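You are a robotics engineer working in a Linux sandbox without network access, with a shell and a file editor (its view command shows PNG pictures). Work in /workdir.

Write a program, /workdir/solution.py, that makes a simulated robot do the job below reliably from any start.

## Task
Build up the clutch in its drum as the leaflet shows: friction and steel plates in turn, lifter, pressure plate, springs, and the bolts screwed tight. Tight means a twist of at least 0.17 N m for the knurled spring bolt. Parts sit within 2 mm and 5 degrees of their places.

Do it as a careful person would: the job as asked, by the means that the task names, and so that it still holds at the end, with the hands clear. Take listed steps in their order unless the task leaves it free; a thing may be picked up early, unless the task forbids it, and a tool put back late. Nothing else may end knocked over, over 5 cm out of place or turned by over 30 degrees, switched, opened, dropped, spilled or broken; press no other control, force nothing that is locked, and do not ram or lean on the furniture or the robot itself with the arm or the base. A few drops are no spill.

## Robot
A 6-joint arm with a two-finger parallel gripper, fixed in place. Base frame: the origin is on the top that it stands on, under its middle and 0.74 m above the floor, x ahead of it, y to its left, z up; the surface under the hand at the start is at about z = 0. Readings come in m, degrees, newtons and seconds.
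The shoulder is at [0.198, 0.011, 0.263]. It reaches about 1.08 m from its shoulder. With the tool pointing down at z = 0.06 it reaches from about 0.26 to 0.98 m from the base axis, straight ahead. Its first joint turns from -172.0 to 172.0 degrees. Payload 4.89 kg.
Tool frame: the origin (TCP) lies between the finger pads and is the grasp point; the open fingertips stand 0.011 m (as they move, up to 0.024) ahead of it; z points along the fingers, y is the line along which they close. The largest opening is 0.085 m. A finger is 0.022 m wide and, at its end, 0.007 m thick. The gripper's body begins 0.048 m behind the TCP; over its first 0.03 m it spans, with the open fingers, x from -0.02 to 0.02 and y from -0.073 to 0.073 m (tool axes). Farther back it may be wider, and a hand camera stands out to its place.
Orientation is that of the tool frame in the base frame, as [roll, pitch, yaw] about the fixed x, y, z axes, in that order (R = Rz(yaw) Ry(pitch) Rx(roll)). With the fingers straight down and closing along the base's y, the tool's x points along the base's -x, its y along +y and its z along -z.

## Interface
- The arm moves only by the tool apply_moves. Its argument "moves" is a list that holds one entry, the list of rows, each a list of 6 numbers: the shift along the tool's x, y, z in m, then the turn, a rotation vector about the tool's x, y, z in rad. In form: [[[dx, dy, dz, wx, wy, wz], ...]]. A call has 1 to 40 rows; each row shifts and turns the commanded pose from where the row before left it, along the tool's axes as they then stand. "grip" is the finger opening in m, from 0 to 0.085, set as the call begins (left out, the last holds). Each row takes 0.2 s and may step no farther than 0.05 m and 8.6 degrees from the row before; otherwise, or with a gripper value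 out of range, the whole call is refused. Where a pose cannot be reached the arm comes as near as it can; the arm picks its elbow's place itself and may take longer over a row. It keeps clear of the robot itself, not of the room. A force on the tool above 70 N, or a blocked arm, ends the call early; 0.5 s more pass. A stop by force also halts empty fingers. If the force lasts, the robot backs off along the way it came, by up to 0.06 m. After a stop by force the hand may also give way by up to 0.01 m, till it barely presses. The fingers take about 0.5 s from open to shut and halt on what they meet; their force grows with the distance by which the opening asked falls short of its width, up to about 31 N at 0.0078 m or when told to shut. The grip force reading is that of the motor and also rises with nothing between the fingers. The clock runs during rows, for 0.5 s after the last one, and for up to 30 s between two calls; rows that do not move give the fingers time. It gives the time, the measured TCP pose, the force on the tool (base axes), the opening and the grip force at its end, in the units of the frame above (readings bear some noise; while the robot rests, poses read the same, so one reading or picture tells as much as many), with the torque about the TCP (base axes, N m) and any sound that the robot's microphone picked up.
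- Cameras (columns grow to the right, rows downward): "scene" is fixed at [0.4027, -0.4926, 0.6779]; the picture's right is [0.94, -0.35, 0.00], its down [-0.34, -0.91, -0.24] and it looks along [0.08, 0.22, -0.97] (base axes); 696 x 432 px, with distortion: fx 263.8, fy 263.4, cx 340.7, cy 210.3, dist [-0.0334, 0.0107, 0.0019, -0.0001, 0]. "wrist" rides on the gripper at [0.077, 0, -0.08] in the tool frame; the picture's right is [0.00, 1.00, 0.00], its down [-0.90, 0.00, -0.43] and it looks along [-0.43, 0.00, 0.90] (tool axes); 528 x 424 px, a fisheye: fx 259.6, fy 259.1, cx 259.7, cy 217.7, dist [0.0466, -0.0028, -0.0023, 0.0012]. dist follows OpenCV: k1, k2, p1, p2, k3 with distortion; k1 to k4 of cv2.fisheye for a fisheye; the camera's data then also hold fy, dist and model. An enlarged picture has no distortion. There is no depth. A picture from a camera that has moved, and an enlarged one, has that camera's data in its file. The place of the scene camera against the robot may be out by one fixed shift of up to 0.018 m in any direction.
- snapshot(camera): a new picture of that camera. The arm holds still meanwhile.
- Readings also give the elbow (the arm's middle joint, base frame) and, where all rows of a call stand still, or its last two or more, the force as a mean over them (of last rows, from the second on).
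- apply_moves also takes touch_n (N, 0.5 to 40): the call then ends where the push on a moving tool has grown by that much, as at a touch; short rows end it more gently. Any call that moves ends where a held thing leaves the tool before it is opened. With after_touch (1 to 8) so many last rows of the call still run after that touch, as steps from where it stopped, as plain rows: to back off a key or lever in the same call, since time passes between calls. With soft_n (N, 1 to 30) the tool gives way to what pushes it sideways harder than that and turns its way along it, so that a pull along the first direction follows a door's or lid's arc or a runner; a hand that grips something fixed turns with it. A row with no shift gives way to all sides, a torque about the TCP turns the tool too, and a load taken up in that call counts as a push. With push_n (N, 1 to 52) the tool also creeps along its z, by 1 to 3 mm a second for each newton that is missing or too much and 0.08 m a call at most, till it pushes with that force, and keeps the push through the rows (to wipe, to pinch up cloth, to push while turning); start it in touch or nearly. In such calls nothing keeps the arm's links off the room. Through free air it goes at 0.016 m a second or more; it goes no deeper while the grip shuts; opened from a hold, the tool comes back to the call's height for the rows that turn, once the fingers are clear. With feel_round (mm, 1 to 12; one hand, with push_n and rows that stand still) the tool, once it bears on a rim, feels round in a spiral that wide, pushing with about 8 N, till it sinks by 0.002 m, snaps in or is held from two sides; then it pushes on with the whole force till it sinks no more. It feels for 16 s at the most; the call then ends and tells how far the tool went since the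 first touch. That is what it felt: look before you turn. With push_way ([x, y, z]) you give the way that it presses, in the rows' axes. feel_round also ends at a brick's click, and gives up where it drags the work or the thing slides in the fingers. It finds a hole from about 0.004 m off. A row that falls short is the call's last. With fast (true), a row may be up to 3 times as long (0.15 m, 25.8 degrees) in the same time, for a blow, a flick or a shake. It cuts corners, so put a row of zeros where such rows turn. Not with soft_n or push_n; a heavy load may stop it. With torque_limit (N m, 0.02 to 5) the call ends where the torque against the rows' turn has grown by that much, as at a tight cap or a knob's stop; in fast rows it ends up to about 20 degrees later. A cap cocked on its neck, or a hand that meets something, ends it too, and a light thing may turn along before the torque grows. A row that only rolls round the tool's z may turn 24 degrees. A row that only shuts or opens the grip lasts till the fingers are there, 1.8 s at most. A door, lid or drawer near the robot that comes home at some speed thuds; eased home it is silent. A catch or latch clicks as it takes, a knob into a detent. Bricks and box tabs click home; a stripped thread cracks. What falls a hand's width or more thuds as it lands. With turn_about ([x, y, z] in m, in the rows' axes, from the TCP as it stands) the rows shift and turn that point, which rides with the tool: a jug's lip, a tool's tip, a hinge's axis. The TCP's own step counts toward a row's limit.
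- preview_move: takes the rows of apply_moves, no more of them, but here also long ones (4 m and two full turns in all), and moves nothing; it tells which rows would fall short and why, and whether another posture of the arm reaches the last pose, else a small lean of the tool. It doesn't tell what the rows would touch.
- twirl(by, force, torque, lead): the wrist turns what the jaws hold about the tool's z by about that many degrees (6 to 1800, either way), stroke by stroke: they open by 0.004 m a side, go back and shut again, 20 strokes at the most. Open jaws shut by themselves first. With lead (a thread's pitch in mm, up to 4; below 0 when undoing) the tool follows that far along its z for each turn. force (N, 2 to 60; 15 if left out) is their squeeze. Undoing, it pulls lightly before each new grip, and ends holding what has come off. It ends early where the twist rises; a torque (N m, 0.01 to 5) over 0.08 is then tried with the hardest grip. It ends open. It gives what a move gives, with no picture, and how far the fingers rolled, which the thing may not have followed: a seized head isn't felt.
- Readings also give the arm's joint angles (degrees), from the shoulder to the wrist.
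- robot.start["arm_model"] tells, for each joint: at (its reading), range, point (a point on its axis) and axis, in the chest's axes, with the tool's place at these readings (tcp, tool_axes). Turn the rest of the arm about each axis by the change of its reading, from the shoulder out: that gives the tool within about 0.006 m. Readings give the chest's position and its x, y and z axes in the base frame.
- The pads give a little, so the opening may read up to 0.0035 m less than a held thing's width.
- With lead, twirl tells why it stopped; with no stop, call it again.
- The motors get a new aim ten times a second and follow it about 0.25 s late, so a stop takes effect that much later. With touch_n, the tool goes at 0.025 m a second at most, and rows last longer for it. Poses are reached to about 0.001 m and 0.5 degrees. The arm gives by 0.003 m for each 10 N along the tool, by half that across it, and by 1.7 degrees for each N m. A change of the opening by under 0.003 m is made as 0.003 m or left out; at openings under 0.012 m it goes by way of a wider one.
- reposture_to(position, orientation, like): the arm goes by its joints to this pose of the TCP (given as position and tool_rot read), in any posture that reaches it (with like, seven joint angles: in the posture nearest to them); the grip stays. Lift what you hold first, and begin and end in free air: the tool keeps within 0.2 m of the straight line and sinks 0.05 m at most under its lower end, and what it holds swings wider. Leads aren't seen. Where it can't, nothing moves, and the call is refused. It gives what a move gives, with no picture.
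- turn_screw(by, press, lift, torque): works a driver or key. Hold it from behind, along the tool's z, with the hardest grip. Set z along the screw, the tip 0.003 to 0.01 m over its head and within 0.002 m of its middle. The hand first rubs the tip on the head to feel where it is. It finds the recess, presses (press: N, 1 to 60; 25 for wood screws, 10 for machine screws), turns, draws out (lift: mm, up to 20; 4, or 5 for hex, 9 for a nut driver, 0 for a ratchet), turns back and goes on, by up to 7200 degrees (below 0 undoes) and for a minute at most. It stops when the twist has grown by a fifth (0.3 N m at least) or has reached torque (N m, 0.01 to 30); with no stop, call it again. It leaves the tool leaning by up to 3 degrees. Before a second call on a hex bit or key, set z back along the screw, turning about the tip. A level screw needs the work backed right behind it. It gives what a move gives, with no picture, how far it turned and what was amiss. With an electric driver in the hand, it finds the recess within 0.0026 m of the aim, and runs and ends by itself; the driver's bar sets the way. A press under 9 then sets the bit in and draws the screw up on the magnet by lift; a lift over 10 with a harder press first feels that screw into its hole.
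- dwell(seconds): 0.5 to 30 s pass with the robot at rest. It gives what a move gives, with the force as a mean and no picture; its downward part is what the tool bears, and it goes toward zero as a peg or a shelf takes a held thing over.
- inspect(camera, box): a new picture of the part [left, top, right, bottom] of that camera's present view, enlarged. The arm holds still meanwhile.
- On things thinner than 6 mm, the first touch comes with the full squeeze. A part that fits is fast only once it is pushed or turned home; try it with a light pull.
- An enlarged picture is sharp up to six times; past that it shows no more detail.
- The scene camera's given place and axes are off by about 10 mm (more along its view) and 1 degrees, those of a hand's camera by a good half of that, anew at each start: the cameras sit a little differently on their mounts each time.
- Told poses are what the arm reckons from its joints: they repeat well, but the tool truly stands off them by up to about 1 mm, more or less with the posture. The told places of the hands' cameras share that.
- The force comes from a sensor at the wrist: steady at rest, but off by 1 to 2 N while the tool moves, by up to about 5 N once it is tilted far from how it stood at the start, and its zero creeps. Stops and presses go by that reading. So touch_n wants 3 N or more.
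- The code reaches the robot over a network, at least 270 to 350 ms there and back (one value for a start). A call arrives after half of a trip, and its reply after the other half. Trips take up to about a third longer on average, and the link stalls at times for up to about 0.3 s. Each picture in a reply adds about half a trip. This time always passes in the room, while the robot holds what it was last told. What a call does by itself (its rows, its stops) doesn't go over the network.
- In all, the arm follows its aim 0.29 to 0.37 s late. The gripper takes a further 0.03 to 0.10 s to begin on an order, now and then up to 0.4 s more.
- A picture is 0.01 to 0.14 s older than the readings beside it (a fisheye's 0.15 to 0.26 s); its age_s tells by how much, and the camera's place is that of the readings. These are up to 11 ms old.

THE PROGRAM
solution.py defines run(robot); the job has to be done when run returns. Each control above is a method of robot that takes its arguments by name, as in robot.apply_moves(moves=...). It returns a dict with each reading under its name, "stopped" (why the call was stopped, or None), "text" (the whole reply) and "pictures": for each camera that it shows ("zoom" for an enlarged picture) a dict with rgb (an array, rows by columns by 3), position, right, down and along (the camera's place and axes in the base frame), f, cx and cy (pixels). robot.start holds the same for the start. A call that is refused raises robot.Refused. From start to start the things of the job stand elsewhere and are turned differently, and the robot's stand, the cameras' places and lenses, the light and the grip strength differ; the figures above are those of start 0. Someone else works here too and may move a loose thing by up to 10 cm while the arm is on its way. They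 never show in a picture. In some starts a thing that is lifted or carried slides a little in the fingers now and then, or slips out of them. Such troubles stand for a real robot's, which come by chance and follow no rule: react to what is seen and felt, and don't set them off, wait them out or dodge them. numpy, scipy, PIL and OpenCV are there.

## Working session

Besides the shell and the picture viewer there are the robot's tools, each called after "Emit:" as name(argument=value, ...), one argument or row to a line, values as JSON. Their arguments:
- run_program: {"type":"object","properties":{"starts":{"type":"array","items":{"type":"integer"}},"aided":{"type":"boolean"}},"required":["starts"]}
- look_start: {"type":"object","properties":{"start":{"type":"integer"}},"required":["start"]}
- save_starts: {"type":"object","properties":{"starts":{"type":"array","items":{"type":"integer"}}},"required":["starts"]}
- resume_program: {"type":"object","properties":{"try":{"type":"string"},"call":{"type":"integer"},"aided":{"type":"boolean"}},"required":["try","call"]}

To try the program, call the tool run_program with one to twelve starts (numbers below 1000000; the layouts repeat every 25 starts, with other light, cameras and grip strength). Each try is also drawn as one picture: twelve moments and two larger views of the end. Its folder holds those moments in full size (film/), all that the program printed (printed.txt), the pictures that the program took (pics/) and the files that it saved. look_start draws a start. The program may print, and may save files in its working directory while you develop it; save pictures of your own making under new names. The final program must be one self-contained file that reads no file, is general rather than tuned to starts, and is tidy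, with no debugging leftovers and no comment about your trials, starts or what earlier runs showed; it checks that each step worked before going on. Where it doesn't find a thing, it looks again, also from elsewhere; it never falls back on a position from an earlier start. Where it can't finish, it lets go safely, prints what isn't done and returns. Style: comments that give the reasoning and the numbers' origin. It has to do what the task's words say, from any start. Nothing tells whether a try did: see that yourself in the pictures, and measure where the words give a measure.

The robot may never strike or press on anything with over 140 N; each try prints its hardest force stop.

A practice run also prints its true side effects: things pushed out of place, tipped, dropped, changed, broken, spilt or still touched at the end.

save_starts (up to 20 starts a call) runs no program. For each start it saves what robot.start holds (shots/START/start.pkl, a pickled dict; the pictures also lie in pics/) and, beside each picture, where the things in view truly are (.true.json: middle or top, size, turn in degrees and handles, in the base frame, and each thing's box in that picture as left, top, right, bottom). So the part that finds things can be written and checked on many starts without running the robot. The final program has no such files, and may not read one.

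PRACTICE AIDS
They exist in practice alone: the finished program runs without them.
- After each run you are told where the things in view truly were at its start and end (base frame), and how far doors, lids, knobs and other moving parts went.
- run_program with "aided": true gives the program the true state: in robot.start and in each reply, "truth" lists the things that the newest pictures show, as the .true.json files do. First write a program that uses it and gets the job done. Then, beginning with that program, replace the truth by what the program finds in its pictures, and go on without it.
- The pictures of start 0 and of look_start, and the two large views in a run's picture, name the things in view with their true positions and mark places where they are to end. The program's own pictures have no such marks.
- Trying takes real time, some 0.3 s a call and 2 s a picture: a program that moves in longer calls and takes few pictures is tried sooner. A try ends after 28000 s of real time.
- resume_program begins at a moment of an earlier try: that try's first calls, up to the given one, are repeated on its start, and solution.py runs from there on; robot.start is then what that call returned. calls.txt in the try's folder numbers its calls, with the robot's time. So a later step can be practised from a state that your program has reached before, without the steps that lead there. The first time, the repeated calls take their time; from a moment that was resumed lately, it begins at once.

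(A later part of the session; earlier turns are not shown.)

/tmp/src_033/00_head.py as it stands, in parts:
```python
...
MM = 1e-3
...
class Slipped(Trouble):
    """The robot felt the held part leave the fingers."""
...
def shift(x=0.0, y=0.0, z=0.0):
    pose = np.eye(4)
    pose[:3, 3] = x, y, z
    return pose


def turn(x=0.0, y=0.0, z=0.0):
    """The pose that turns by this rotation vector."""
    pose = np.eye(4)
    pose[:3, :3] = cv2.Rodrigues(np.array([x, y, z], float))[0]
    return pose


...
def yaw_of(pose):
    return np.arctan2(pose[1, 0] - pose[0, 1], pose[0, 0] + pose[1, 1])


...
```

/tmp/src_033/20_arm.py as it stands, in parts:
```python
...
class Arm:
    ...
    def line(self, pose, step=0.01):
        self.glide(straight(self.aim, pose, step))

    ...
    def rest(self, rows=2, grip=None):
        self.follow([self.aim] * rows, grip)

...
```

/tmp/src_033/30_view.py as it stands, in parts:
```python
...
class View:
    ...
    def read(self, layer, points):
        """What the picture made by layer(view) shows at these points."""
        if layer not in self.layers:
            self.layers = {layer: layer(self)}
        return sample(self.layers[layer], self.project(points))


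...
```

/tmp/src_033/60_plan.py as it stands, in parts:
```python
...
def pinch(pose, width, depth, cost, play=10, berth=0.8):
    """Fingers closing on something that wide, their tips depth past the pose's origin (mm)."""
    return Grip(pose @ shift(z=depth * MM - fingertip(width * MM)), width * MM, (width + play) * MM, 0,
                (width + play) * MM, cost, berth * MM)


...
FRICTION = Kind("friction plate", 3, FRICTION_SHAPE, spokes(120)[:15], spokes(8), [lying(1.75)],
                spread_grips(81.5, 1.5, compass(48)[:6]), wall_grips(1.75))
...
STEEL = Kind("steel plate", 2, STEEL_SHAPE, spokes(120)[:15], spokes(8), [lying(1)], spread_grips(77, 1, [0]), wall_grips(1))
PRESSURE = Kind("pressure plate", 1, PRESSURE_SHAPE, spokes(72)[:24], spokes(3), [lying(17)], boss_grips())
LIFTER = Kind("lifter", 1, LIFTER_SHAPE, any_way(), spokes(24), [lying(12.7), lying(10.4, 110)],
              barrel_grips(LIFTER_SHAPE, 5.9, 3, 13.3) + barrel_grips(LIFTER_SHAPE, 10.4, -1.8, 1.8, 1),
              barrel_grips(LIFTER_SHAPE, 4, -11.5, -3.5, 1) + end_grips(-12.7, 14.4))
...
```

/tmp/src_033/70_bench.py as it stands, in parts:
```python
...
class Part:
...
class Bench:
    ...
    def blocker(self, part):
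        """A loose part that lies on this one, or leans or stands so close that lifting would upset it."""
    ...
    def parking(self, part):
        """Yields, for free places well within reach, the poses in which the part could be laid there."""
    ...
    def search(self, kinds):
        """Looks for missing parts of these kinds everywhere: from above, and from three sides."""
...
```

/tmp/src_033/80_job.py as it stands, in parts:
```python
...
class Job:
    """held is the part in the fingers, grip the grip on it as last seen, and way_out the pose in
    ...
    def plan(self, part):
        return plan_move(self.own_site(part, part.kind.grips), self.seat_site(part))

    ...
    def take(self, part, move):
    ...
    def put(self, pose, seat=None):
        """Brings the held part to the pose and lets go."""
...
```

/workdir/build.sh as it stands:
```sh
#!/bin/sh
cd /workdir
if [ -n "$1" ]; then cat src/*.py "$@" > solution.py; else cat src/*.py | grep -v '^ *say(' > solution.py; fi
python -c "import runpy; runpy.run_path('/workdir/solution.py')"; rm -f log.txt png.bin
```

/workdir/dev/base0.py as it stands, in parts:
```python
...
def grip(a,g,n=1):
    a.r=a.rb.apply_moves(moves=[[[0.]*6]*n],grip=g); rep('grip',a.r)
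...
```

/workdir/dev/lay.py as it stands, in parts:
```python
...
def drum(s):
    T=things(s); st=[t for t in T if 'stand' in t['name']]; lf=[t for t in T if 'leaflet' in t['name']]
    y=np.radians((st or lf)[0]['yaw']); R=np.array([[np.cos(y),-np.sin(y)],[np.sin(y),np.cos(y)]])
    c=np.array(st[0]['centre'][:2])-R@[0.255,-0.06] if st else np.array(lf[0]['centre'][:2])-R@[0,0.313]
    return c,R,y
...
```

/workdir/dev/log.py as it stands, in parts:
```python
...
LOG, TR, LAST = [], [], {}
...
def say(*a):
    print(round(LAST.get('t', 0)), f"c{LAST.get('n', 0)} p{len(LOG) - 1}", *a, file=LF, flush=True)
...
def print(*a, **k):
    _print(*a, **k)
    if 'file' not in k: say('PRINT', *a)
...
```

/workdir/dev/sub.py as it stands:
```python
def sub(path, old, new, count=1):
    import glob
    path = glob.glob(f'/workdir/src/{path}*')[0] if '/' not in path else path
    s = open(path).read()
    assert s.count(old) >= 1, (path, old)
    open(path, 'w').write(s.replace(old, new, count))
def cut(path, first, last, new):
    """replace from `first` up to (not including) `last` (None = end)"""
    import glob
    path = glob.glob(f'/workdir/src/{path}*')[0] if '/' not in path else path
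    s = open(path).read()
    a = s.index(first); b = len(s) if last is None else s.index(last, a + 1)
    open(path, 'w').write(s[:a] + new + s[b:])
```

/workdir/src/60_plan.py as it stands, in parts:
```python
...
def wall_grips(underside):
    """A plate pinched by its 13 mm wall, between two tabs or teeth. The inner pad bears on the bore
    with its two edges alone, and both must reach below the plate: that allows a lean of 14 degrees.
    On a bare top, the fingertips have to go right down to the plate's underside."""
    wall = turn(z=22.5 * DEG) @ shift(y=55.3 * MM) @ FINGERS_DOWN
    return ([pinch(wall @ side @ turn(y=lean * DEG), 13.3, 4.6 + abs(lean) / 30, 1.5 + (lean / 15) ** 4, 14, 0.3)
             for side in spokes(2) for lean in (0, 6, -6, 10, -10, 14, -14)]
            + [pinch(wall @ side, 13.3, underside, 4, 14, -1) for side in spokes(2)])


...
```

View /tmp/a.png

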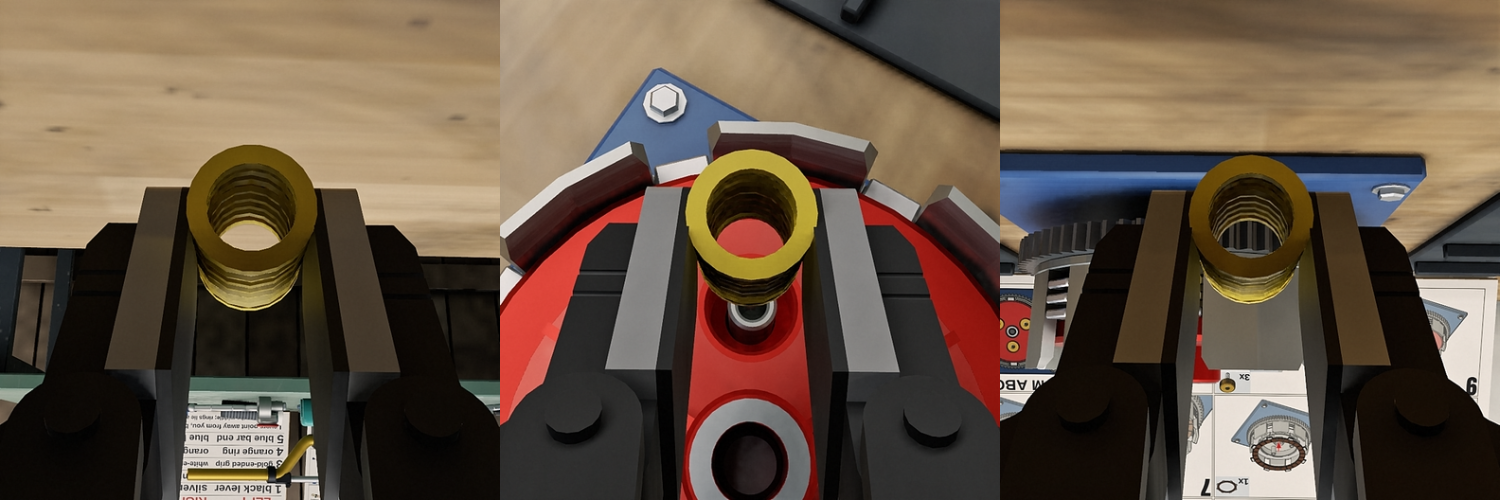

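```bash
cd /workdir; export OMP_NUM_THREADS=1; python - <<'E'
exec(open('dev/sub.py').read())
sub('60',"On a bare top, the fingertips have to go right down to the plate's underside.","On a bare top, the fingertips have to bear on that top, so they aim 1.5 mm below it.")
sub('60',"pinch(wall @ side, 13.3, underside, 4, 14, -1)","pinch(wall @ side, 13.3, underside + 1.5, 4, 14, -2.5)")
E
cat > dev/inj.py <<'E'

# ---- practice-only injections
MODES = {(608, 241): 'plates', (450, 310): 'plates', (573, -134): 'plates', (260, 500): 'lifter', (550, -310): 'lifter', (538, -99): 'lifter',
         (310, 350): 'small', (608, -170): 'small', (310, -450): 'small'}
def mode(job):
    return next((m for xy, m in MODES.items() if np.linalg.norm(job.bench.drum[:2, 3] / MM - xy) < 6), None)
_fill, DONE = Job.fill, []
def fill(self, seat):
    b = self.bench
    if mode(self) == 'plates':
        if seat.kind is LIFTER: raise SystemExit('plates done')
        for kind in (STEEL, FRICTION):
            if kind not in DONE:
                DONE.append(kind)
                move, part = min([(m, p) for p in b.loose if p.kind is kind and not b.blocker(p) for m in [self.plan(p)] if m], key=lambda x: x[0].cost)
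                spot = next(b.parking(Part(PRESSURE, part.pose)))[0]
                say('INJECT bare', kind.name)
                self.take(part, move); self.put(shift(*spot[:2, 3], 5.5 * MM) @ turn(z=yaw_of(part.pose)))
                return
    if mode(self) == 'lifter' and seat.kind is PRESSURE: raise SystemExit('lifter done')
    return _fill(self, seat)
Job.fill = fill
_insert2 = Job.insert
def insert(self, reach, seat):
    i = self.seats.index(seat)
    if i not in DONE and i in {'lifter': [5], 'small': [8, 11]}.get(mode(self), []):
        DONE.append(i); rng = np.random.default_rng(int(LAST['t'] * 10))
        a = rng.uniform(0, 6.28); r = rng.uniform(0.012, 0.03)
        say('INJECT drop', seat.kind.name)
        self.arm.line(shift(r * np.cos(a), r * np.sin(a)) @ self.arm.aim)
        self.arm.rest(4, self.grip.release)
        raise Slipped('injected')
    return _insert2(self, reach, seat)
Job.insert = insert
E
./build.sh dev/log.py dev/inj.py
```

```text
(no output)
```

Emit:
run_program(
  starts=[34,46,29,49,48,31,33,37,35],
  aided=true,
)

```text
start 34: the program ran to its end; ended at 291 s after 97 calls; force stops 0; side effects: none; picture: runs/034_start34/film.png
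truly, at the start (base frame, m): friction plate middle [0.665, 0.488, 0.016], turned -129.0 degrees; steel plate middle [0.772, 0.621, 0.015], turned -118.0 degrees; friction plate middle [0.796, 0.383, 0.016], turned -107.0 degrees; steel plate middle [0.903, 0.516, 0.015], turned -96.0 degrees; friction plate middle [0.551, 0.015, 0.016], turned -91.0 degrees; clutch lifter middle [0.38, 0.002, 0.014], turned 118.0 degrees; pressure plate middle [0.355, -0.139, 0.016], turned -159.0 degrees; clutch spring middle [0.473, 0.281, 0.008], turned -152.0 degrees; clutch spring middle [0.312, 0.203, 0.008], turned 111.0 degrees; clutch spring middle [0.238, 0.174, 0.008], turned -135.0 degrees; knurled spring bolt middle [0.403, 0.286, 0.012], turned 63.0 degrees; knurled spring bolt middle [0.345, 0.257, 0.012], turned 140.0 degrees; knurled spring bolt middle [0.499, 0.321, 0.012], turned -40.0 degrees
truly, at the end (base frame, m): friction plate middle [0.665, 0.488, 0.016], turned -129.0 degrees; steel plate middle [0.772, 0.621, 0.015], turned -118.0 degrees; friction plate middle [0.796, 0.383, 0.016], turned -107.0 degrees; steel plate middle [0.903, 0.516, 0.015], turned -96.0 degrees; friction plate middle [0.551, 0.015, 0.016], turned -91.0 degrees; clutch lifter middle [0.38, 0.002, 0.014], turned 118.0 degrees; pressure plate middle [0.355, -0.139, 0.016], turned -159.0 degrees; clutch spring middle [0.473, 0.281, 0.008], turned -152.0 degrees; clutch spring middle [0.312, 0.203, 0.008], turned 111.0 degrees; clutch spring middle [0.238, 0.174, 0.008], turned -135.0 degrees; knurled spring bolt middle [0.403, 0.286, 0.012], turned 63.0 degrees; knurled spring bolt middle [0.345, 0.257, 0.012], turned 140.0 degrees; knurled spring bolt middle [0.499, 0.321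, 0.012], turned -40.0 degrees; leaflet middle [0.83, 0.019, 0.133], turned -135.0 degrees; ribbed drip mat middle [0.551, 0.015, 0.007], turned -135.0 degrees; small parts stand middle [0.385, 0.103, 0.015], turned -135.0 degrees
Stopped: ValueError('min() iterable argument is empty').
Not done: fitting a friction plate, fitting a steel plate, fitting a friction plate, fitting a steel plate, fitting a friction plate, fitting a lifter, fitting a pressure plate, fitting a spring, fitting a spring, fitting a spring, fitting a bolt, fitting a bolt, fitting a bolt, tightening a bolt, tightening a bolt, tightening a bolt.
calls 97 pics 50 t 290.6 cpu 86 missing [] fixtures 3 MB 187

start 46: the program ran to its end; ended at 352 s after 103 calls; force stops 0; side effects: none; picture: runs/034_start46/film.png
truly, at the start (base frame, m): friction plate middle [0.239, 0.24, 0.016], turned -1.0 degrees; steel plate middle [0.069, 0.244, 0.015], turned 10.0 degrees; friction plate middle [0.243, 0.408, 0.016], turned 21.0 degrees; steel plate middle [0.073, 0.412, 0.015], turned 32.0 degrees; friction plate middle [0.656, 0.429, 0.016], turned 43.0 degrees; clutch lifter middle [0.361, 0.418, 0.014], turned 60.0 degrees; pressure plate middle [0.864, 0.385, 0.016], turned 150.0 degrees; clutch spring middle [0.357, 0.139, 0.008], turned 3.0 degrees; clutch spring middle [0.455, 0.163, 0.008], turned 33.0 degrees; clutch spring middle [0.815, 0.245, 0.016], turned -36.0 degrees; knurled spring bolt middle [0.903, 0.22, 0.012], turned -142.0 degrees; knurled spring bolt middle [0.552, 0.022, 0.012], turned -150.0 degrees; knurled spring bolt middle [0.533, 0.16, 0.012], turned 92.0 degrees; leaflet middle [0.45, 0.624, 0.133], turned 0.0 degrees; ribbed drip mat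 middle [0.156, 0.326, 0.007], turned -1.0 degrees
truly, at the end (base frame, m): friction plate middle [0.239, 0.24, 0.016], turned -1.0 degrees; steel plate middle [0.069, 0.244, 0.015], turned 10.0 degrees; friction plate middle [0.243, 0.408, 0.016], turned 21.0 degrees; steel plate middle [0.073, 0.412, 0.015], turned 32.0 degrees; friction plate middle [0.656, 0.429, 0.016], turned 43.0 degrees; clutch lifter middle [0.361, 0.418, 0.014], turned 60.0 degrees; pressure plate middle [0.864, 0.385, 0.016], turned 150.0 degrees; clutch spring middle [0.357, 0.139, 0.008], turned 3.0 degrees; clutch spring middle [0.455, 0.163, 0.008], turned 33.0 degrees; clutch spring middle [0.815, 0.245, 0.016], turned -36.0 degrees; knurled spring bolt middle [0.903, 0.22, 0.012], turned -142.0 degrees; knurled spring bolt middle [0.552, 0.022, 0.012], turned -150.0 degrees; knurled spring bolt middle [0.533, 0.16, 0.012], turned 92.0 degrees; leaflet middle [0.45, 0.624, 0.133], turned 0.0 degrees; ribbed drip mat middle [0.656, 0.429, 0.007], turned -1.0 degrees; ribbed drip mat middle [0.156, 0.326, 0.007], turned -1.0 degrees
Stopped: StopIteration().
Not done: fitting a friction plate, fitting a steel plate, fitting a friction plate, fitting a steel plate, fitting a friction plate, fitting a lifter, fitting a pressure plate, fitting a spring, fitting a spring, fitting a spring, fitting a bolt, fitting a bolt, fitting a bolt, tightening a bolt, tightening a bolt, tightening a bolt.
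calls 103 pics 52 t 351.9 cpu 104 missing [] fixtures 3 MB 196

start 29: the program ran to its end; ended at 1102 s after 448 calls; force stops 1, the hardest at 70 N; side effects: none; picture: runs/034_start29/film.png
truly, at the start (base frame, m): friction plate middle [0.348, -0.037, 0.016], turned -46.0 degrees; steel plate middle [0.229, 0.085, 0.015], turned -35.0 degrees; friction plate middle [0.468, 0.081, 0.016], turned -24.0 degrees; steel plate middle [0.35, 0.202, 0.015], turned -13.0 degrees; friction plate middle [0.805, -0.198, 0.016], turned 7.0 degrees; clutch lifter middle [0.771, -0.199, 0.02], turned 25.0 degrees; pressure plate middle [0.956, -0.307, 0.016], turned -51.0 degrees; clutch spring middle [0.66, -0.32, 0.016], turned 91.0 degrees; clutch spring middle [0.586, -0.274, 0.008], turned 63.0 degrees; clutch spring middle [0.683, -0.525, 0.008], turned 75.0 degrees; knurled spring bolt middle [0.397, -0.196, 0.012], turned -137.0 degrees; knurled spring bolt middle [0.874, -0.453, 0.012], turned -26.0 degrees; knurled spring bolt middle [0.514, -0.282, 0.012], turned 101.0 degrees; small parts stand middle [0.711, -0.357, 0.015], turned -45.0 degrees
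truly, at the end (base frame, m): friction plate middle [0.573, -0.134, 0.047], turned -90.0 degrees; steel plate middle [0.573, -0.134, 0.045], turned 135.0 degrees; friction plate middle [0.404, -0.305, 0.002], turned -24.0 degrees; steel plate middle [0.539, -0.412, 0.001], turned -12.0 degrees; friction plate middle [0.573, -0.134, 0.042], turned 0.0 degrees; clutch lifter middle [0.771, -0.199, 0.02], turned 25.0 degrees; pressure plate middle [0.956, -0.307, 0.016], turned -51.0 degrees; clutch spring middle [0.66, -0.32, 0.016], turned 91.0 degrees; clutch spring middle [0.586, -0.274, 0.008], turned 63.0 degrees; clutch spring middle [0.683, -0.525, 0.008], turned 75.0 degrees; knurled spring bolt middle [0.397, -0.196, 0.012], turned -137.0 degrees; knurled spring bolt middle [0.874, -0.453, 0.012], turned -26.0 degrees; knurled spring bolt middle [0.514, -0.282, 0.012], turned 101.0 degrees; leaflet middle [0.795, 0.087, 0.133], turned -45.0 degrees; ribbed drip mat middle [0.805, -0.198, 0.007], turned -37.0 degrees; ribbed drip mat middle [0.349, 0.083, 0.007], turned -46.0 degrees
Setback: the fingers did not get hold of a steel plate.
Setback: the fingers did not get hold of a steel plate.
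Setback: the fingers did not get hold of a steel plate.
Setback: the fingers did not get hold of a steel plate.
Setback: the steel plate is not seen in the fingers.
Setback: the fingers did not get hold of a steel plate.
Setback: the fingers did not get hold of a steel plate.
Setback: the fingers did not get hold of a steel plate.
Setback: the fingers did not get hold of a steel plate.
Setback: the fingers did not get hold of a steel plate.
Not done: fitting a steel plate, fitting a friction plate, fitting a lifter, fitting a pressure plate, fitting a spring, fitting a spring, fitting a spring, fitting a bolt, fitting a bolt, fitting a bolt, tightening a bolt, tightening a bolt, tightening a bolt.
calls 448 pics 121 t 1102.2 cpu 137 missing [] fixtures 3 MB 210

start 49: the program ran to its end; ended at 1220 s after 387 calls; force stops 0; side effects: none; picture: runs/034_start49/film.png
truly, at the start (base frame, m): friction plate middle [0.124, 0.714, 0.016], turned -85.0 degrees; steel plate middle [0.109, 0.883, 0.015], turned -74.0 degrees; friction plate middle [0.291, 0.729, 0.016], turned -63.0 degrees; steel plate middle [0.276, 0.898, 0.015], turned -52.0 degrees; friction plate middle [0.374, 0.244, 0.016], turned -45.0 degrees; clutch lifter middle [0.127, 0.448, 0.014], turned -128.0 degrees; pressure plate middle [0.359, 0.025, 0.016], turned -24.0 degrees; clutch spring middle [0.398, 0.461, 0.008], turned -22.0 degrees; clutch spring middle [0.078, 0.206, 0.008], turned 13.0 degrees; clutch spring middle [0.173, 0.394, 0.008], turned -160.0 degrees; knurled spring bolt middle [0.03, 0.533, 0.012], turned 91.0 degrees; knurled spring bolt middle [0.094, 0.259, 0.012], turned -106.0 degrees; knurled spring bolt middle [0.245, 0.391, 0.009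], turned 87.0 degrees
truly, at the end (base frame, m): steel plate middle [0.26, 0.499, 0.045], turned -90.0 degrees; friction plate middle [0.26, 0.5, 0.047], turned 135.0 degrees; steel plate middle [0.26, 0.5, 0.05], turned -90.0 degrees; friction plate middle [0.26, 0.5, 0.053], turned -45.0 degrees; clutch lifter middle [0.28, 0.484, 0.05], turned -37.0 degrees; pressure plate middle [0.359, 0.025, 0.016], turned -24.0 degrees; clutch spring middle [0.398, 0.461, 0.008], turned -22.0 degrees; clutch spring middle [0.078, 0.206, 0.008], turned 13.0 degrees; clutch spring middle [0.173, 0.394, 0.008], turned -160.0 degrees; knurled spring bolt middle [0.03, 0.533, 0.012], turned 91.0 degrees; knurled spring bolt middle [0.094, 0.259, 0.012], turned -106.0 degrees; knurled spring bolt middle [0.245, 0.391, 0.009], turned 87.0 degrees; ribbed drip mat middle [0.374, 0.244, 0.007], turned -89.0 degrees; small parts stand middle [0.2, 0.245, 0.015], turned -90.0 degrees; leaflet middle [0.539, 0.598, 0.133], turned -91.0 degrees
Setback: injected.
Setback: no way to take hold of a lifter.
Setback: no way to take hold of a lifter.
Setback: no way to take hold of a lifter.
Setback: no way to take hold of a lifter.
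Setback: no way to take hold of a lifter.
Setback: no way to take hold of a lifter.
Setback: no way to take hold of a lifter.
Setback: no way to take hold of a lifter.
Setback: no way to take hold of a lifter.
Not done: fitting a lifter, fitting a pressure plate, fitting a spring, fitting a spring, fitting a spring, fitting a bolt, fitting a bolt, fitting a bolt, tightening a bolt, tightening a bolt, tightening a bolt.
calls 387 pics 133 t 1219.7 cpu 401 missing [] fixtures 3 MB 188

start 48: the program ran to its end; ended at 1183 s after 392 calls; force stops 0; side effects: none; picture: runs/034_start48/film.png
truly, at the start (base frame, m): friction plate middle [0.788, -0.209, 0.016], turned 168.0 degrees; steel plate middle [0.955, -0.243, 0.015], turned 179.0 degrees; friction plate middle [0.754, -0.373, 0.016], turned -170.0 degrees; steel plate middle [0.921, -0.408, 0.015], turned -159.0 degrees; friction plate middle [0.35, -0.429, 0.016], turned -136.0 degrees; clutch lifter middle [0.35, -0.514, 0.01], turned 21.0 degrees; pressure plate middle [0.109, -0.424, 0.016], turned 159.0 degrees; clutch spring middle [0.52, -0.151, 0.008], turned -123.0 degrees; clutch spring middle [0.383, -0.289, 0.016], turned -16.0 degrees; clutch spring middle [0.365, -0.164, 0.008], turned -79.0 degrees; knurled spring bolt middle [0.178, -0.154, 0.012], turned 165.0 degrees; knurled spring bolt middle [0.295, -0.035, 0.012], turned 32.0 degrees; knurled spring bolt middle [0.495, -0.233, 0.022], turned 106.0 degrees; ribbed drip mat middle [0.35, -0.429, 0.007], turned -180.0 degrees; leaflet middle [0.55, -0.624, 0.133], turned -180.0 degrees; small parts stand middle [0.307, -0.266, 0.015], turned -180.0 degrees
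truly, at the end (base frame, m): friction plate middle [0.55, -0.31, 0.053], turned 0.0 degrees; steel plate middle [0.55, -0.31, 0.045], turned 0.0 degrees; steel plate middle [0.549, -0.31, 0.05], turned 0.0 degrees; friction plate middle [0.55, -0.309, 0.047], turned 135.0 degrees; clutch lifter middle [0.562, -0.281, 0.05], turned 78.0 degrees; pressure plate middle [0.109, -0.424, 0.016], turned 159.0 degrees; clutch spring middle [0.52, -0.151, 0.008], turned -123.0 degrees; clutch spring middle [0.383, -0.289, 0.016], turned -16.0 degrees; clutch spring middle [0.365, -0.164, 0.008], turned -79.0 degrees; knurled spring bolt middle [0.178, -0.154, 0.012], turned 165.0 degrees; knurled spring bolt middle [0.295, -0.035, 0.012], turned 32.0 degrees; knurled spring bolt middle [0.495, -0.233, 0.022], turned 106.0 degrees; small parts stand middle [0.307, -0.266, 0.015], turned -180.0 degrees; ribbed drip mat middle [0.35, -0.429, 0.007], turned 180.0 degrees; ribbed drip mat middle [0.855, -0.308, 0.007], turned 168.0 degrees; leaflet middle [0.55, -0.624, 0.133], turned -180.0 degrees
Setback: injected.
Setback: no way to take hold of a lifter.
Setback: no way to take hold of a lifter.
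Setback: no way to take hold of a lifter.
Setback: no way to take hold of a lifter.
Setback: no way to take hold of a lifter.
Setback: no way to take hold of a lifter.
Setback: no way to take hold of a lifter.
Setback: no way to take hold of a lifter.
Not done: fitting a lifter, fitting a pressure plate, fitting a spring, fitting a spring, fitting a spring, fitting a bolt, fitting a bolt, fitting a bolt, tightening a bolt, tightening a bolt, tightening a bolt.
calls 392 pics 119 t 1183.3 cpu 386 missing [] fixtures 3 MB 198

start 31: the program ran to its end; ended at 1068 s after 355 calls; force stops 0; side effects: none; picture: runs/034_start31/film.png
truly, at the start (base frame, m): friction plate middle [0.34, 0.008, 0.016], turned -43.0 degrees; steel plate middle [0.216, 0.125, 0.015], turned -32.0 degrees; friction plate middle [0.455, 0.13, 0.016], turned -21.0 degrees; steel plate middle [0.331, 0.247, 0.015], turned -10.0 degrees; friction plate middle [0.755, -0.15, 0.016], turned -2.0 degrees; clutch lifter middle [0.549, -0.281, 0.014], turned 9.0 degrees; pressure plate middle [0.865, -0.327, 0.016], turned -48.0 degrees; clutch spring middle [0.477, -0.282, 0.008], turned 35.0 degrees; clutch spring middle [0.526, -0.376, 0.008], turned 49.0 degrees; clutch spring middle [0.554, -0.22, 0.013], turned -128.0 degrees; knurled spring bolt middle [0.441, -0.151, 0.009], turned -162.0 degrees; knurled spring bolt middle [0.605, -0.205, 0.012], turned 139.0 degrees; knurled spring bolt middle [0.672, -0.327, 0.02], turned -131.0 degrees; ribbed drip mat middle [0.755, -0.15, 0.007], turned -46.0 degrees; leaflet middle [0.759, 0.123, 0.133], turned -45.0 degrees; small parts stand middle [0.675, -0.321, 0.015], turned -45.0 degrees
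truly, at the end (base frame, m): friction plate middle [0.538, -0.099, 0.053], turned 45.0 degrees; steel plate middle [0.538, -0.099, 0.05], turned 135.0 degrees; friction plate middle [0.538, -0.099, 0.047], turned 0.0 degrees; friction plate middle [0.537, -0.099, 0.042], turned 0.0 degrees; clutch lifter middle [0.541, -0.067, 0.05], turned -59.0 degrees; pressure plate middle [0.865, -0.327, 0.016], turned -48.0 degrees; clutch spring middle [0.477, -0.282, 0.008], turned 35.0 degrees; clutch spring middle [0.526, -0.376, 0.008], turned 49.0 degrees; clutch spring middle [0.554, -0.22, 0.013], turned -128.0 degrees; knurled spring bolt middle [0.441, -0.151, 0.009], turned -162.0 degrees; knurled spring bolt middle [0.605, -0.205, 0.012], turned 139.0 degrees; knurled spring bolt middle [0.672, -0.327, 0.02], turned -131.0 degrees; leaflet middle [0.759, 0.123, 0.133], turned -45.0 degrees; ribbed drip mat middle [0.755, -0.15, 0.007], turned -46.0 degrees; ribbed drip mat middle [0.336, 0.127, 0.007], turned -43.0 degrees; small parts stand middle [0.675, -0.321, 0.015], turned -45.0 degrees
Setback: injected.
Setback: no way to take hold of a lifter.
Setback: no way to take hold of a lifter.
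Setback: no way to take hold of a lifter.
Setback: no way to take hold of a lifter.
Setback: no way to take hold of a lifter.
Setback: no way to take hold of a lifter.
Setback: no way to take hold of a lifter.
Setback: no way to take hold of a lifter.
Setback: no way to take hold of a lifter.
Not done: fitting a lifter, fitting a pressure plate, fitting a spring, fitting a spring, fitting a spring, fitting a bolt, fitting a bolt, fitting a bolt, tightening a bolt, tightening a bolt, tightening a bolt.
calls 355 pics 111 t 1067.4 cpu 349 missing [] fixtures 3 MB 191

start 33: the program ran to its end; ended at 2481 s after 821 calls; force stops 0; side effects: none; picture: runs/034_start33/film.png
truly, at the start (base frame, m): friction plate middle [0.155, 0.547, 0.016], turned -86.0 degrees; steel plate middle [0.143, 0.717, 0.015], turned -75.0 degrees; friction plate middle [0.323, 0.559, 0.016], turned -64.0 degrees; steel plate middle [0.311, 0.729, 0.015], turned -53.0 degrees; friction plate middle [0.429, 0.149, 0.016], turned -42.0 degrees; clutch lifter middle [0.327, 0.173, 0.01], turned 97.0 degrees; pressure plate middle [0.314, -0.165, 0.016], turned 111.0 degrees; clutch spring middle [0.038, 0.259, 0.008], turned -30.0 degrees; clutch spring middle [0.376, 0.291, 0.018], turned -21.0 degrees; clutch spring middle [0.436, 0.327, 0.008], turned 126.0 degrees; knurled spring bolt middle [0.237, 0.296, 0.022], turned 53.0 degrees; knurled spring bolt middle [0.399, -0.036, 0.012], turned 8.0 degrees; knurled spring bolt middle [0.19, 0.381, 0.012], turned 163.0 degrees; leaflet middle [0.624, 0.35, 0.133], turned -90.0 degrees; ribbed drip mat middle [0.429, 0.149, 0.007], turned -86.0 degrees; ribbed drip mat middle [0.233, 0.638, 0.007], turned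 -86.0 degrees
truly, at the end (base frame, m): friction plate middle [0.31, 0.35, 0.052], turned -90.0 degrees; steel plate middle [0.311, 0.35, 0.05], turned -90.0 degrees; friction plate middle [0.311, 0.35, 0.047], turned -90.0 degrees; friction plate middle [0.311, 0.35, 0.042], turned -45.0 degrees; clutch lifter middle [0.31, 0.35, 0.055], turned -101.0 degrees; pressure plate middle [0.31, 0.35, 0.06], turned 150.0 degrees; clutch spring middle [0.34, 0.35, 0.061], turned 52.0 degrees; clutch spring middle [0.295, 0.324, 0.061], turned -31.0 degrees; clutch spring middle [0.295, 0.376, 0.061], turned 17.0 degrees; knurled spring bolt middle [0.295, 0.376, 0.071], turned -89.0 degrees; knurled spring bolt middle [0.34, 0.35, 0.072], turned 162.0 degrees; knurled spring bolt middle [0.295, 0.324, 0.071], turned 113.0 degrees; leaflet middle [0.624, 0.35, 0.133], turned -90.0 degrees; ribbed drip mat middle [0.233, 0.638, 0.007], turned -86.0 degrees; ribbed drip mat middle [0.429, 0.149, 0.007], turned -86.0 degrees; small parts stand middle [0.259, 0.073, 0.015], turned -87.0 degrees
Setback: injected.
Setback: injected.
Setback: the part left the fingers.
The clutch is built up and its bolts are tight.
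calls 821 pics 203 t 2480.7 cpu 290 missing [] fixtures 3 MB 208

start 37: the program ran to its end; ended at 4202 s after 1561 calls; force stops 0; side effects: none; picture: runs/034_start37/film.png
truly, at the start (base frame, m): friction plate middle [0.39, -0.108, 0.016], turned -41.0 degrees; steel plate middle [0.261, 0.002, 0.015], turned -30.0 degrees; friction plate middle [0.499, 0.019, 0.016], turned -19.0 degrees; steel plate middle [0.37, 0.13, 0.015], turned -8.0 degrees; friction plate middle [0.834, -0.227, 0.016], turned -1.0 degrees; clutch lifter middle [0.763, -0.36, 0.022], turned -3.0 degrees; pressure plate middle [0.964, -0.485, 0.016], turned 115.0 degrees; clutch spring middle [0.565, -0.319, 0.008], turned -103.0 degrees; clutch spring middle [0.796, -0.595, 0.008], turned 177.0 degrees; clutch spring middle [0.718, -0.296, 0.016], turned 121.0 degrees; knurled spring bolt middle [0.45, -0.24, 0.012], turned -114.0 degrees; knurled spring bolt middle [0.72, -0.556, 0.012], turned 63.0 degrees; knurled spring bolt middle [0.525, -0.486, 0.012], turned 43.0 degrees
truly, at the end (base frame, m): friction plate middle [0.609, -0.169, 0.053], turned -45.0 degrees; steel plate middle [0.608, -0.169, 0.05], turned 135.0 degrees; friction plate middle [0.608, -0.169, 0.042], turned 0.0 degrees; friction plate middle [0.608, -0.17, 0.047], turned 0.0 degrees; clutch lifter middle [0.608, -0.17, 0.055], turned 85.0 degrees; pressure plate middle [0.737, -0.31, 0.032], turned -173.0 degrees; clutch spring middle [0.565, -0.319, 0.008], turned -103.0 degrees; clutch spring middle [0.796, -0.595, 0.008], turned 177.0 degrees; clutch spring middle [0.718, -0.296, 0.016], turned 121.0 degrees; knurled spring bolt middle [0.45, -0.24, 0.012],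 turned -114.0 degrees; knurled spring bolt middle [0.525, -0.486, 0.012], turned 43.0 degrees; small parts stand middle [0.746, -0.392, 0.015], turned -45.0 degrees; ribbed drip mat middle [0.834, -0.227, 0.007], turned -45.0 degrees; leaflet middle [0.83, 0.052, 0.133], turned -45.0 degrees
2391, in fill
    return _fill(self, seat)
  File "solution.py", line 1977, in fill
    return self.note_fitted(part, seat) if kind is SPRING and bench.sits(part, bench.look_in()) else bench.search([kind])
                                                                                                     ~~~~~~~~~~~~^^^^^^^^
  File "solution.py", line 2313, in g
    try: r = f(self, *a, **k)
             ~^^^^^^^^^^^^^^^
  File "solution.py", line 1815, in search
    self.gather(views)
    ~~~~~~~~~~~^^^^^^^
  File "solution.py", line 2313, in g
    try: r = f(self, *a, **k)
             ~^^^^^^^^^^^^^^^
  File "solution.py", line 1685, in gather
    misses += self.examine([kind for kind in kinds if self.missing(kind)], point) is None
              ~~~~~~~~~~~~^^^^^^^^^^^^^^^^^^^^^^^^^^^^^^^^^^^^^^^^^^^^^^^^^^^^^^^
  File "solution.py", line 2313, in g
    try: r = f(self, *a, **k)
             ~^^^^^^^^^^^^^^^
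  File "solution.py", line 1693, in examine
    if not self.camera.go_see(point, 0.18 if small else 0.22, self.solids(), UP, [view.eye - point for view in views]):
           ~~~~~~~~~~~~~~~~~~^^^^^^^^^^^^^^^^^^^^^^^^^^^^^^^^^^^^^^^^^^^^^^^^^^^^^^^^^^^^^^^^^^^^^^^^^^^^^^^^^^^^^^^^^
  File "solution.py", line 836, in go_see
    if any(arm.travel(poses[i], sides[i], solids, gap) for i in free[:3]):
       ~~~^^^^^^^^^^^^^^^^^^^^^^^^^^^^^^^^^^^^^^^^^^^^^^^^^^^^^^^^^^^^^^^
  File "solution.py", line 836, in <genexpr>
    if any(arm.travel(poses[i], sides[i], solids, gap) for i in free[:3]):
           ~~~~~~~~~~^^^^^^^^^^^^^^^^^^^^^^^^^^^^^^^^^
  File "solution.py", line 579, in travel
    self._take(route, goal, grip)
    ~~~~~~~~~~^^^^^^^^^^^^^^^^^^^
  File "solution.py", line 545, in _take
    self.glide([route[i] @ blend(start, end, i / (len(route) - 1)) for i in range(1, len(route))], grip)
    ~~~~~~~~~~^^^^^^^^^^^^^^^^^^^^^^^^^^^^^^^^^^^^^^^^^^^^^^^^^^^^^^^^^^^^^^^^^^^^^^^^^^^^^^^^^^^^^^^^^^
  File "solution.py", line 447, in glide
    stopped = self.follow(poses + poses[-1:] * 2, grip)
  File "solution.py", line 433, in follow
    self.note(self.robot.apply_moves(moves=[rows], **options))
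              ~~~~~~~~~~~~~~~~~~~~~~^^^^^^^^^^^^^^^^^^^^^^^^^
  File "solution.py", line 2326, in call
    if LAST.get('t', 0) > LAST.get('cap', 4200): raise SystemExit('time cap')
                                                 ^^^^^^^^^^^^^^^^^^^^^^^^^^^^
SystemExit: time cap
calls 1561 pics 721 t 4201.5 cpu 340 missing ['pressure plate'] fixtures 3 MB 205

start 35: the program ran to its end; ended at 2312 s after 795 calls; force stops 0; side effects: none; picture: runs/034_start35/film.png
truly, at the start (base frame, m): friction plate middle [0.254, -0.229, 0.016], turned -85.0 degrees; steel plate middle [0.238, -0.06, 0.015], turned -74.0 degrees; friction plate middle [0.421, -0.213, 0.016], turned -63.0 degrees; steel plate middle [0.405, -0.044, 0.015], turned -52.0 degrees; friction plate middle [0.429, -0.65, 0.016], turned -46.0 degrees; clutch lifter middle [0.487, -0.653, 0.031], turned -174.0 degrees; pressure plate middle [0.537, -0.87, 0.016], turned -38.0 degrees; clutch spring middle [0.178, -0.737, 0.008], turned 38.0 degrees; clutch spring middle [0.169, -0.506, 0.008], turned -41.0 degrees; clutch spring middle [0.322, -0.715, 0.008], turned 168.0 degrees; knurled spring bolt middle [0.122, -0.661, 0.012], turned -30.0 degrees; knurled spring bolt middle [0.192, -0.855, 0.012], turned -85.0 degrees; knurled spring bolt middle [0.266, -0.761, 0.02], turned 145.0 degrees; small parts stand middle [0.249, -0.685, 0.015], turned -88.0 degrees; ribbed drip mat middle [0.429, -0.65, 0.007], turned -90.0 degrees
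truly, at the end (base frame, m): friction plate middle [0.31, -0.45, 0.047], turned 90.0 degrees; steel plate middle [0.31, -0.45, 0.05], turned 90.0 degrees; friction plate middle [0.31, -0.45, 0.042], turned 180.0 degrees; steel plate middle [0.31, -0.45, 0.045], turned 135.0 degrees; friction plate middle [0.31, -0.449, 0.052], turned -45.0 degrees; clutch lifter middle [0.31, -0.45, 0.055], turned -18.0 degrees; pressure plate middle [0.31, -0.449, 0.06], turned 150.0 degrees; clutch spring middle [0.34, -0.45, 0.061], turned -162.0 degrees; clutch spring middle [0.295, -0.476, 0.061], turned -61.0 degrees; clutch spring middle [0.295, -0.424, 0.061], turned 11.0 degrees; knurled spring bolt middle [0.295, -0.424, 0.072], turned 152.0 degrees; knurled spring bolt middle [0.34, -0.45, 0.072], turned 177.0 degrees; knurled spring bolt middle [0.295, -0.476, 0.071], turned -171.0 degrees; small parts stand middle [0.249, -0.685, 0.015], turned -88.0 degrees; ribbed drip mat middle [0.429, -0.65, 0.007], turned -90.0 degrees; leaflet middle [0.624, -0.45, 0.133], turned -90.0 degrees
Setback: the part left the fingers.
Setback: injected.
Setback: injected.
The clutch is built up and its bolts are tight.
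calls 795 pics 193 t 2312.1 cpu 219 missing [] fixtures 3 MB 197
```

```bash
cd /workdir; grep -n -B7 -A14 "PRINT Setback" runs/034_start37/log.txt | grep -v drift | cut -c1-200 | head -50; echo; grep -n -B7 "PRINT Setback" runs/034_start29/log.txt | grep -v "drift\|confirm\|! take" | cut -c1-200 | head -52
```

```text
139-716 c296 p89    . apply_moves  [ 956.8 -480.5   46.4] F [-1.7, 1.5, 2.5] Tz -0.05 gap 36.4  
140-718 c297 p89    . apply_moves {'grip': 0.0} [ 956.8 -480.5   46.6] F [-1.6, 1.4, 3.0] Tz -0.06 gap 23.2  
141-722 c298 p89    . apply_moves  [ 957.5 -479.5   92.8] F [-1.9, 1.6, 0.0] Tz -0.07 gap 23.2  
142-722 c299 p90     hold [0.61 0.67] [-0.8  0.1 -0.5] [-2. -1. -2.] {err [0.1 0.9 0.4] y123 t0} {err [0.4 0.8 1.3] y123 t0} (964.4 -484.2 64.3 y-32 t1)
143-722 c299 p90 > put (608.2 -169.4 63.0 y45 t0) Seat
144-726 c300 p90    . apply_moves  [ 695.7 -276.9  130.2] F [-2.3, 0.1, 2.8] Tz -0.13 gap 0.0 stopped in row 14: the held thing left the tool; t 
145-726 c300 p90 ! put Slipped the part left the fingers 
146:726 c300 p90 PRINT Setback: the part left the fingers.
147-726 c300 p90 > find_again pressure plate [ 699.5 -273.8   16. ]
148-734 c304 p92   examine [pressure plate] [ 699.5 -273.8   16. ] -> None
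149-738 c306 p93 > gather [View]
150-754 c314 p97   examine [pressure plate] [ 736.  -310.9   15. ] -> None
151-754 c314 p97 > search [pressure plate]
152-823 c338 p109 > gather [12]
153-840 c346 p113   examine [pressure plate] [ 741.5 -307.9   15. ] -> None
154-905 c370 p125 > gather [12]
155-923 c378 p129   examine [pressure plate] [ 728.  -310.3   15. ] -> None
156-996 c402 p141 > gather [12]
157-1006 c406 p143   examine [pressure plate] [ 731.  -316.2   15. ] -> None
158-1014 c410 p145   examine [pressure plate] [ 679.  -254.9   78. ] -> None
159-1092 c436 p158 > gather [13]
160-1110 c444 p162   examine [pressure plate] [ 728.  -304.4   15. ] -> None

145-748 c291 p89    . reposture_to  [573.7 -39.1 183. ] F [0.0, -0.3, 0.8] Tz 0.06 gap 85.1  
147-762 c296 p90    . apply_moves  [ 488.9 -371.3   31.8] F [0.2, 1.0, 0.7] Tz 0.03 gap 27.5  
148-768 c300 p90    . apply_moves  [ 488.5 -370.6   23.9] F [-0.5, 0.8, 2.5] Tz 0.02 gap 27.5  
149-771 c301 p90    . apply_moves {'grip': 0.0} [ 488.7 -370.6   25.9] F [-0.7, 1.8, 8.4] Tz -0.01 gap 0.0  
150-773 c302 p90    . apply_moves {'grip': 0.0273} [ 488.7 -370.7   26. ] F [-0.4, 0.8, -0.4] Tz 0.01 gap 26.9  
152:773 c302 p90 PRINT Setback: the fingers did not get hold of a steel plate.
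--
158-783 c307 p92 > take steel plate(534.7 -404.1 1.0 y32 t0){err [ 0.7 -0.1 -0. ] y-13 t0} Move(4.9 w13 g4.0 <0.9 lean0 cam-0.0 s1 way1.0> <0.0 lean0 cam-0.0 s1 way1.0>)
160-799 c311 p93    . apply_moves  [ 544.8 -458.6   32.5] F [0.7, 0.5, 0.4] Tz 0.03 gap 26.9  
161-808 c317 p93    . apply_moves  [ 543.6 -458.9   23.9] F [-0.3, 1.8, 3.0] Tz -0.01 gap 26.9  
162-810 c318 p93    . apply_moves {'grip': 0.0} [ 544.3 -458.2   25.9] F [-2.8, 4.0, 10.0] Tz 0.0 gap 0.0  
163-813 c319 p93    . apply_moves {'grip': 0.0273} [ 544.3 -458.2   26. ] F [-0.4, 1.1, 0.4] Tz 0.0 gap 26.9  
165:813 c319 p93 PRINT Setback: the fingers did not get hold of a steel plate.
--
171-823 c324 p95 > take steel plate(535.0 -404.3 1.0 y32 t0){err [-0.  -0.3 -0. ] y-13 t0} Move(4.9 w13 g4.0 <0.9 lean0 cam-0.0 s1 way1.0> <0.0 lean0 cam-0.0 s1 way1.0>)
173-836 c327 p96    . apply_moves  [ 526.6 -350.1   32.6] F [0.3, 0.5, 0.0] Tz 0.03 gap 26.9  
174-845 c333 p96    . apply_moves  [ 525.5 -349.6   24.1] F [0.1, 1.2, 1.5] Tz 0.02 gap 26.9 stopped in row 7: the force on the tool changed by 
175-847 c334 p96    . apply_moves {'grip': 0.0} [ 525.6 -349.7   25.9] F [-1.3, 2.3, 5.4] Tz 0.01 gap 0.0  
176-850 c335 p96    . apply_moves {'grip': 0.0273} [ 525.6 -349.7   26. ] F [-0.9, 0.8, -0.5] Tz 0.01 gap 26.9  
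178:850 c335 p96 PRINT Setback: the fingers did not get hold of a steel plate.
--
184-859 c340 p98 > take steel plate(535.6 -404.6 0.9 y32 t0){err [ 0.6  0.4 -0.1] y-13 t0} Move(5.0 w13 g4.0 <1.0 lean0 cam-0.0 s1 way1.0> <0.0 lean0 cam-0.0 s1 way1.0>)
186-870 c343 p99    . apply_moves  [ 590.5 -395.1   32.2] F [-0.3, 0.9, 0.1] Tz 0.02 gap 27.5  
187-880 c349 p99    . apply_moves  [ 590.  -396.    23.8] F [-0.2, 1.2, 3.1] Tz 0.0 gap 27.5  
188-882 c350 p99    . apply_moves {'grip': 0.0} [ 590.4 -396.8   26. ] F [0.8, 0.2, 7.4] Tz -0.02 gap 0.0  
189-885 c351 p99    . apply_moves {'grip': 0.0273} [ 590.3 -396.7   26.1] F [0.0, 1.1, 0.0] Tz 0.01 gap 26.9  
191:885 c351 p99 PRINT Setback: the fingers did not get hold of a steel plate.
--
201-915 c366 p102    . apply_moves {'grip': 0.0} [ 567.9 -359.1   26.3] F [0.9, 2.0, 4.2] Tz 0.02 gap 12.8 stopped in row 1: the force on the tool passed its 
202-918 c367 p102    . apply_moves  [ 568.3 -359.6   66.7] F [0.4, 1.2, 0.5] Tz 0.0 gap 12.8  
203-918 c368 p103     hold [0.13 0.18] [-1.6  0.  -0.3] [-4. -2. -1.] {err [ 3.3  3.8 42.3] y-13 t0} {err [ 4.6  2.9 42.6] y-13 t0} (538.6 -406.1 43.6 y-56 t4)
204-918 c368 p103 > back_down
205-923 c369 p103    . apply_moves  [ 567.6 -359.4   29.7] F [0.3, 0.7, 0.3] Tz 0.01 gap 12.8  
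206-925 c370 p103    . apply_moves {'grip': 0.0273} [ 567.6 -359.4   29.7] F [0.1, 0.6, 0.5] Tz 0.0 gap 26.9  
208:925 c370 p103 PRINT Setback: the steel plate is not seen in the fingers.
--
214-934 c375 p105 > take steel plate(534.0 -409.3 0.9 y32 t0){err [-0.  -0.3 -0.1] y-13 t0} Move(4.9 w13 g4.0 <0.9 lean0 cam-0.0 s1 way1.0> <0.0 lean0 cam-0.0 s1 way1.0>)
216-945 c378 p106    . apply_moves  [ 578.9 -441.3   32.1] F [-0.4, 0.4, 0.3] Tz 0.01 gap 27.2  
217-949 c380 p106    . apply_moves  [ 579.  -441.4   24. ] F [-0.4, 1.4, 3.7] Tz -0.01 gap 27.5  
218-951 c381 p106    . apply_moves {'grip': 0.0} [ 579.3 -441.5   26.1] F [-0.9, 1.5, 7.8] Tz 0.01 gap 0.0  
219-954 c382 p106    . apply_moves {'grip': 0.0273} [ 579.3 -441.6   26.1] F [0.2, 1.1, -0.4] Tz 0.0 gap 26.9  
221:954 c382 p106 PRINT Setback: the fingers did not get hold of a steel plate.
--
227-963 c387 p108 > take steel plate(534.9 -410.2 0.9 y32 t0){err [-0.1 -0.2 -0.1] y-13 t0} Move(4.9 w13 g4.0 <0.9 lean0 cam+0.0 s1 way1.0> <0.0 lean0 cam+0.0 s1 way1.0>)
229-973 c390 p109    . apply_moves  [ 480.2 -419.3   32.2] F [0.0, 0.7, 0.7] Tz 0.01 gap 27.5  
230-982 c396 p109    . apply_moves  [ 480.6 -419.8   23.9] F [-0.3, 0.9, 0.9] Tz 0.03 gap 27.5 stopped in row 7: the force on the tool changed by 
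231-985 c397 p109    . apply_moves {'grip': 0.0} [ 480.8 -419.6   25.9] F [-0.7, 1.5, 6.2] Tz 0.0 gap 0.0  
232-987 c398 p109    . apply_moves {'grip': 0.0273} [ 480.8 -419.6   26. ] F [0.1, 0.5, 0.3] Tz 0.0 gap 26.9  
234:987 c398 p109 PRINT Setback: the fingers did not get hold of a steel plate.
--
240-997 c403 p111 > take steel plate(537.9 -409.8 1.0 y32 t0){err [ 0.9  0.2 -0. ] y-13 t0} Move(4.9 w13 g4.0 <0.9 lean0 cam+0.0 s1 way1.0> <0.0 lean0 cam+0.0 s1 way1.0>)
242-1008 c407 p112    . apply_moves  [ 506.2 -454.6   32.1] F [0.2, 0.6, 0.5] Tz 0.02 gap 26.9  
```

```bash
cd /workdir; python - <<'E'
import glob,re
for p in sorted(glob.glob('runs/0[23]*_start*/log.txt')):
    last=None
    for l in open(p):
        if '> take' in l: kind=l.split('take ')[1][:8]
        m=re.search(r'\[ *([-\d.]+) +([-\d.]+) +([-\d.]+) *\]',l)
        if "{'grip': 0.0}" in l and m: last=(int(l.split()[0]),[float(x) for x in m.groups()])
        if 'left the tool' in l and m and last:
            q=[float(x) for x in m.groups()]
            print(p[5:17],kind,'dt',int(l.split()[0])-last[0],'level',round(((q[0]-last[1][0])**2+(q[1]-last[1][1])**2)**.5),'up',round(q[2]-last[1][2]))
E
```

```text
029_start6/l bolt(598 dt 6 level 40 up 52
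031_start50/ pressure dt 7 level 189 up 84
031_start50/ pressure dt 3 level 0 up 36
031_start50/ pressure dt 3 level 1 up 46
031_start50/ bolt(396 dt 3 level 1 up 38
031_start55/ bolt(104 dt 6 level 62 up 40
032_start71/ bolt(911 dt 14 level 442 up 23
033_start32/ lifter(6 dt 8 level 39 up 89
033_start34/ friction dt 121 level 599 up 2
033_start35/ lifter(6 dt 3 level 1 up 34
033_start37/ pressure dt 2 level 1 up 28
033_start38/ lifter(3 dt 9 level 266 up 128
033_start46/ pressure dt 3 level 1 up 43
033_start46/ bolt(561 dt 7 level 180 up 81
033_start48/ bolt(286 dt 11 level 263 up 47
034_start33/ bolt(108 dt 8 level 83 up 76
034_start35/ pressure dt 6 level 109 up 62
034_start37/ pressure dt 8 level 331 up 84
```

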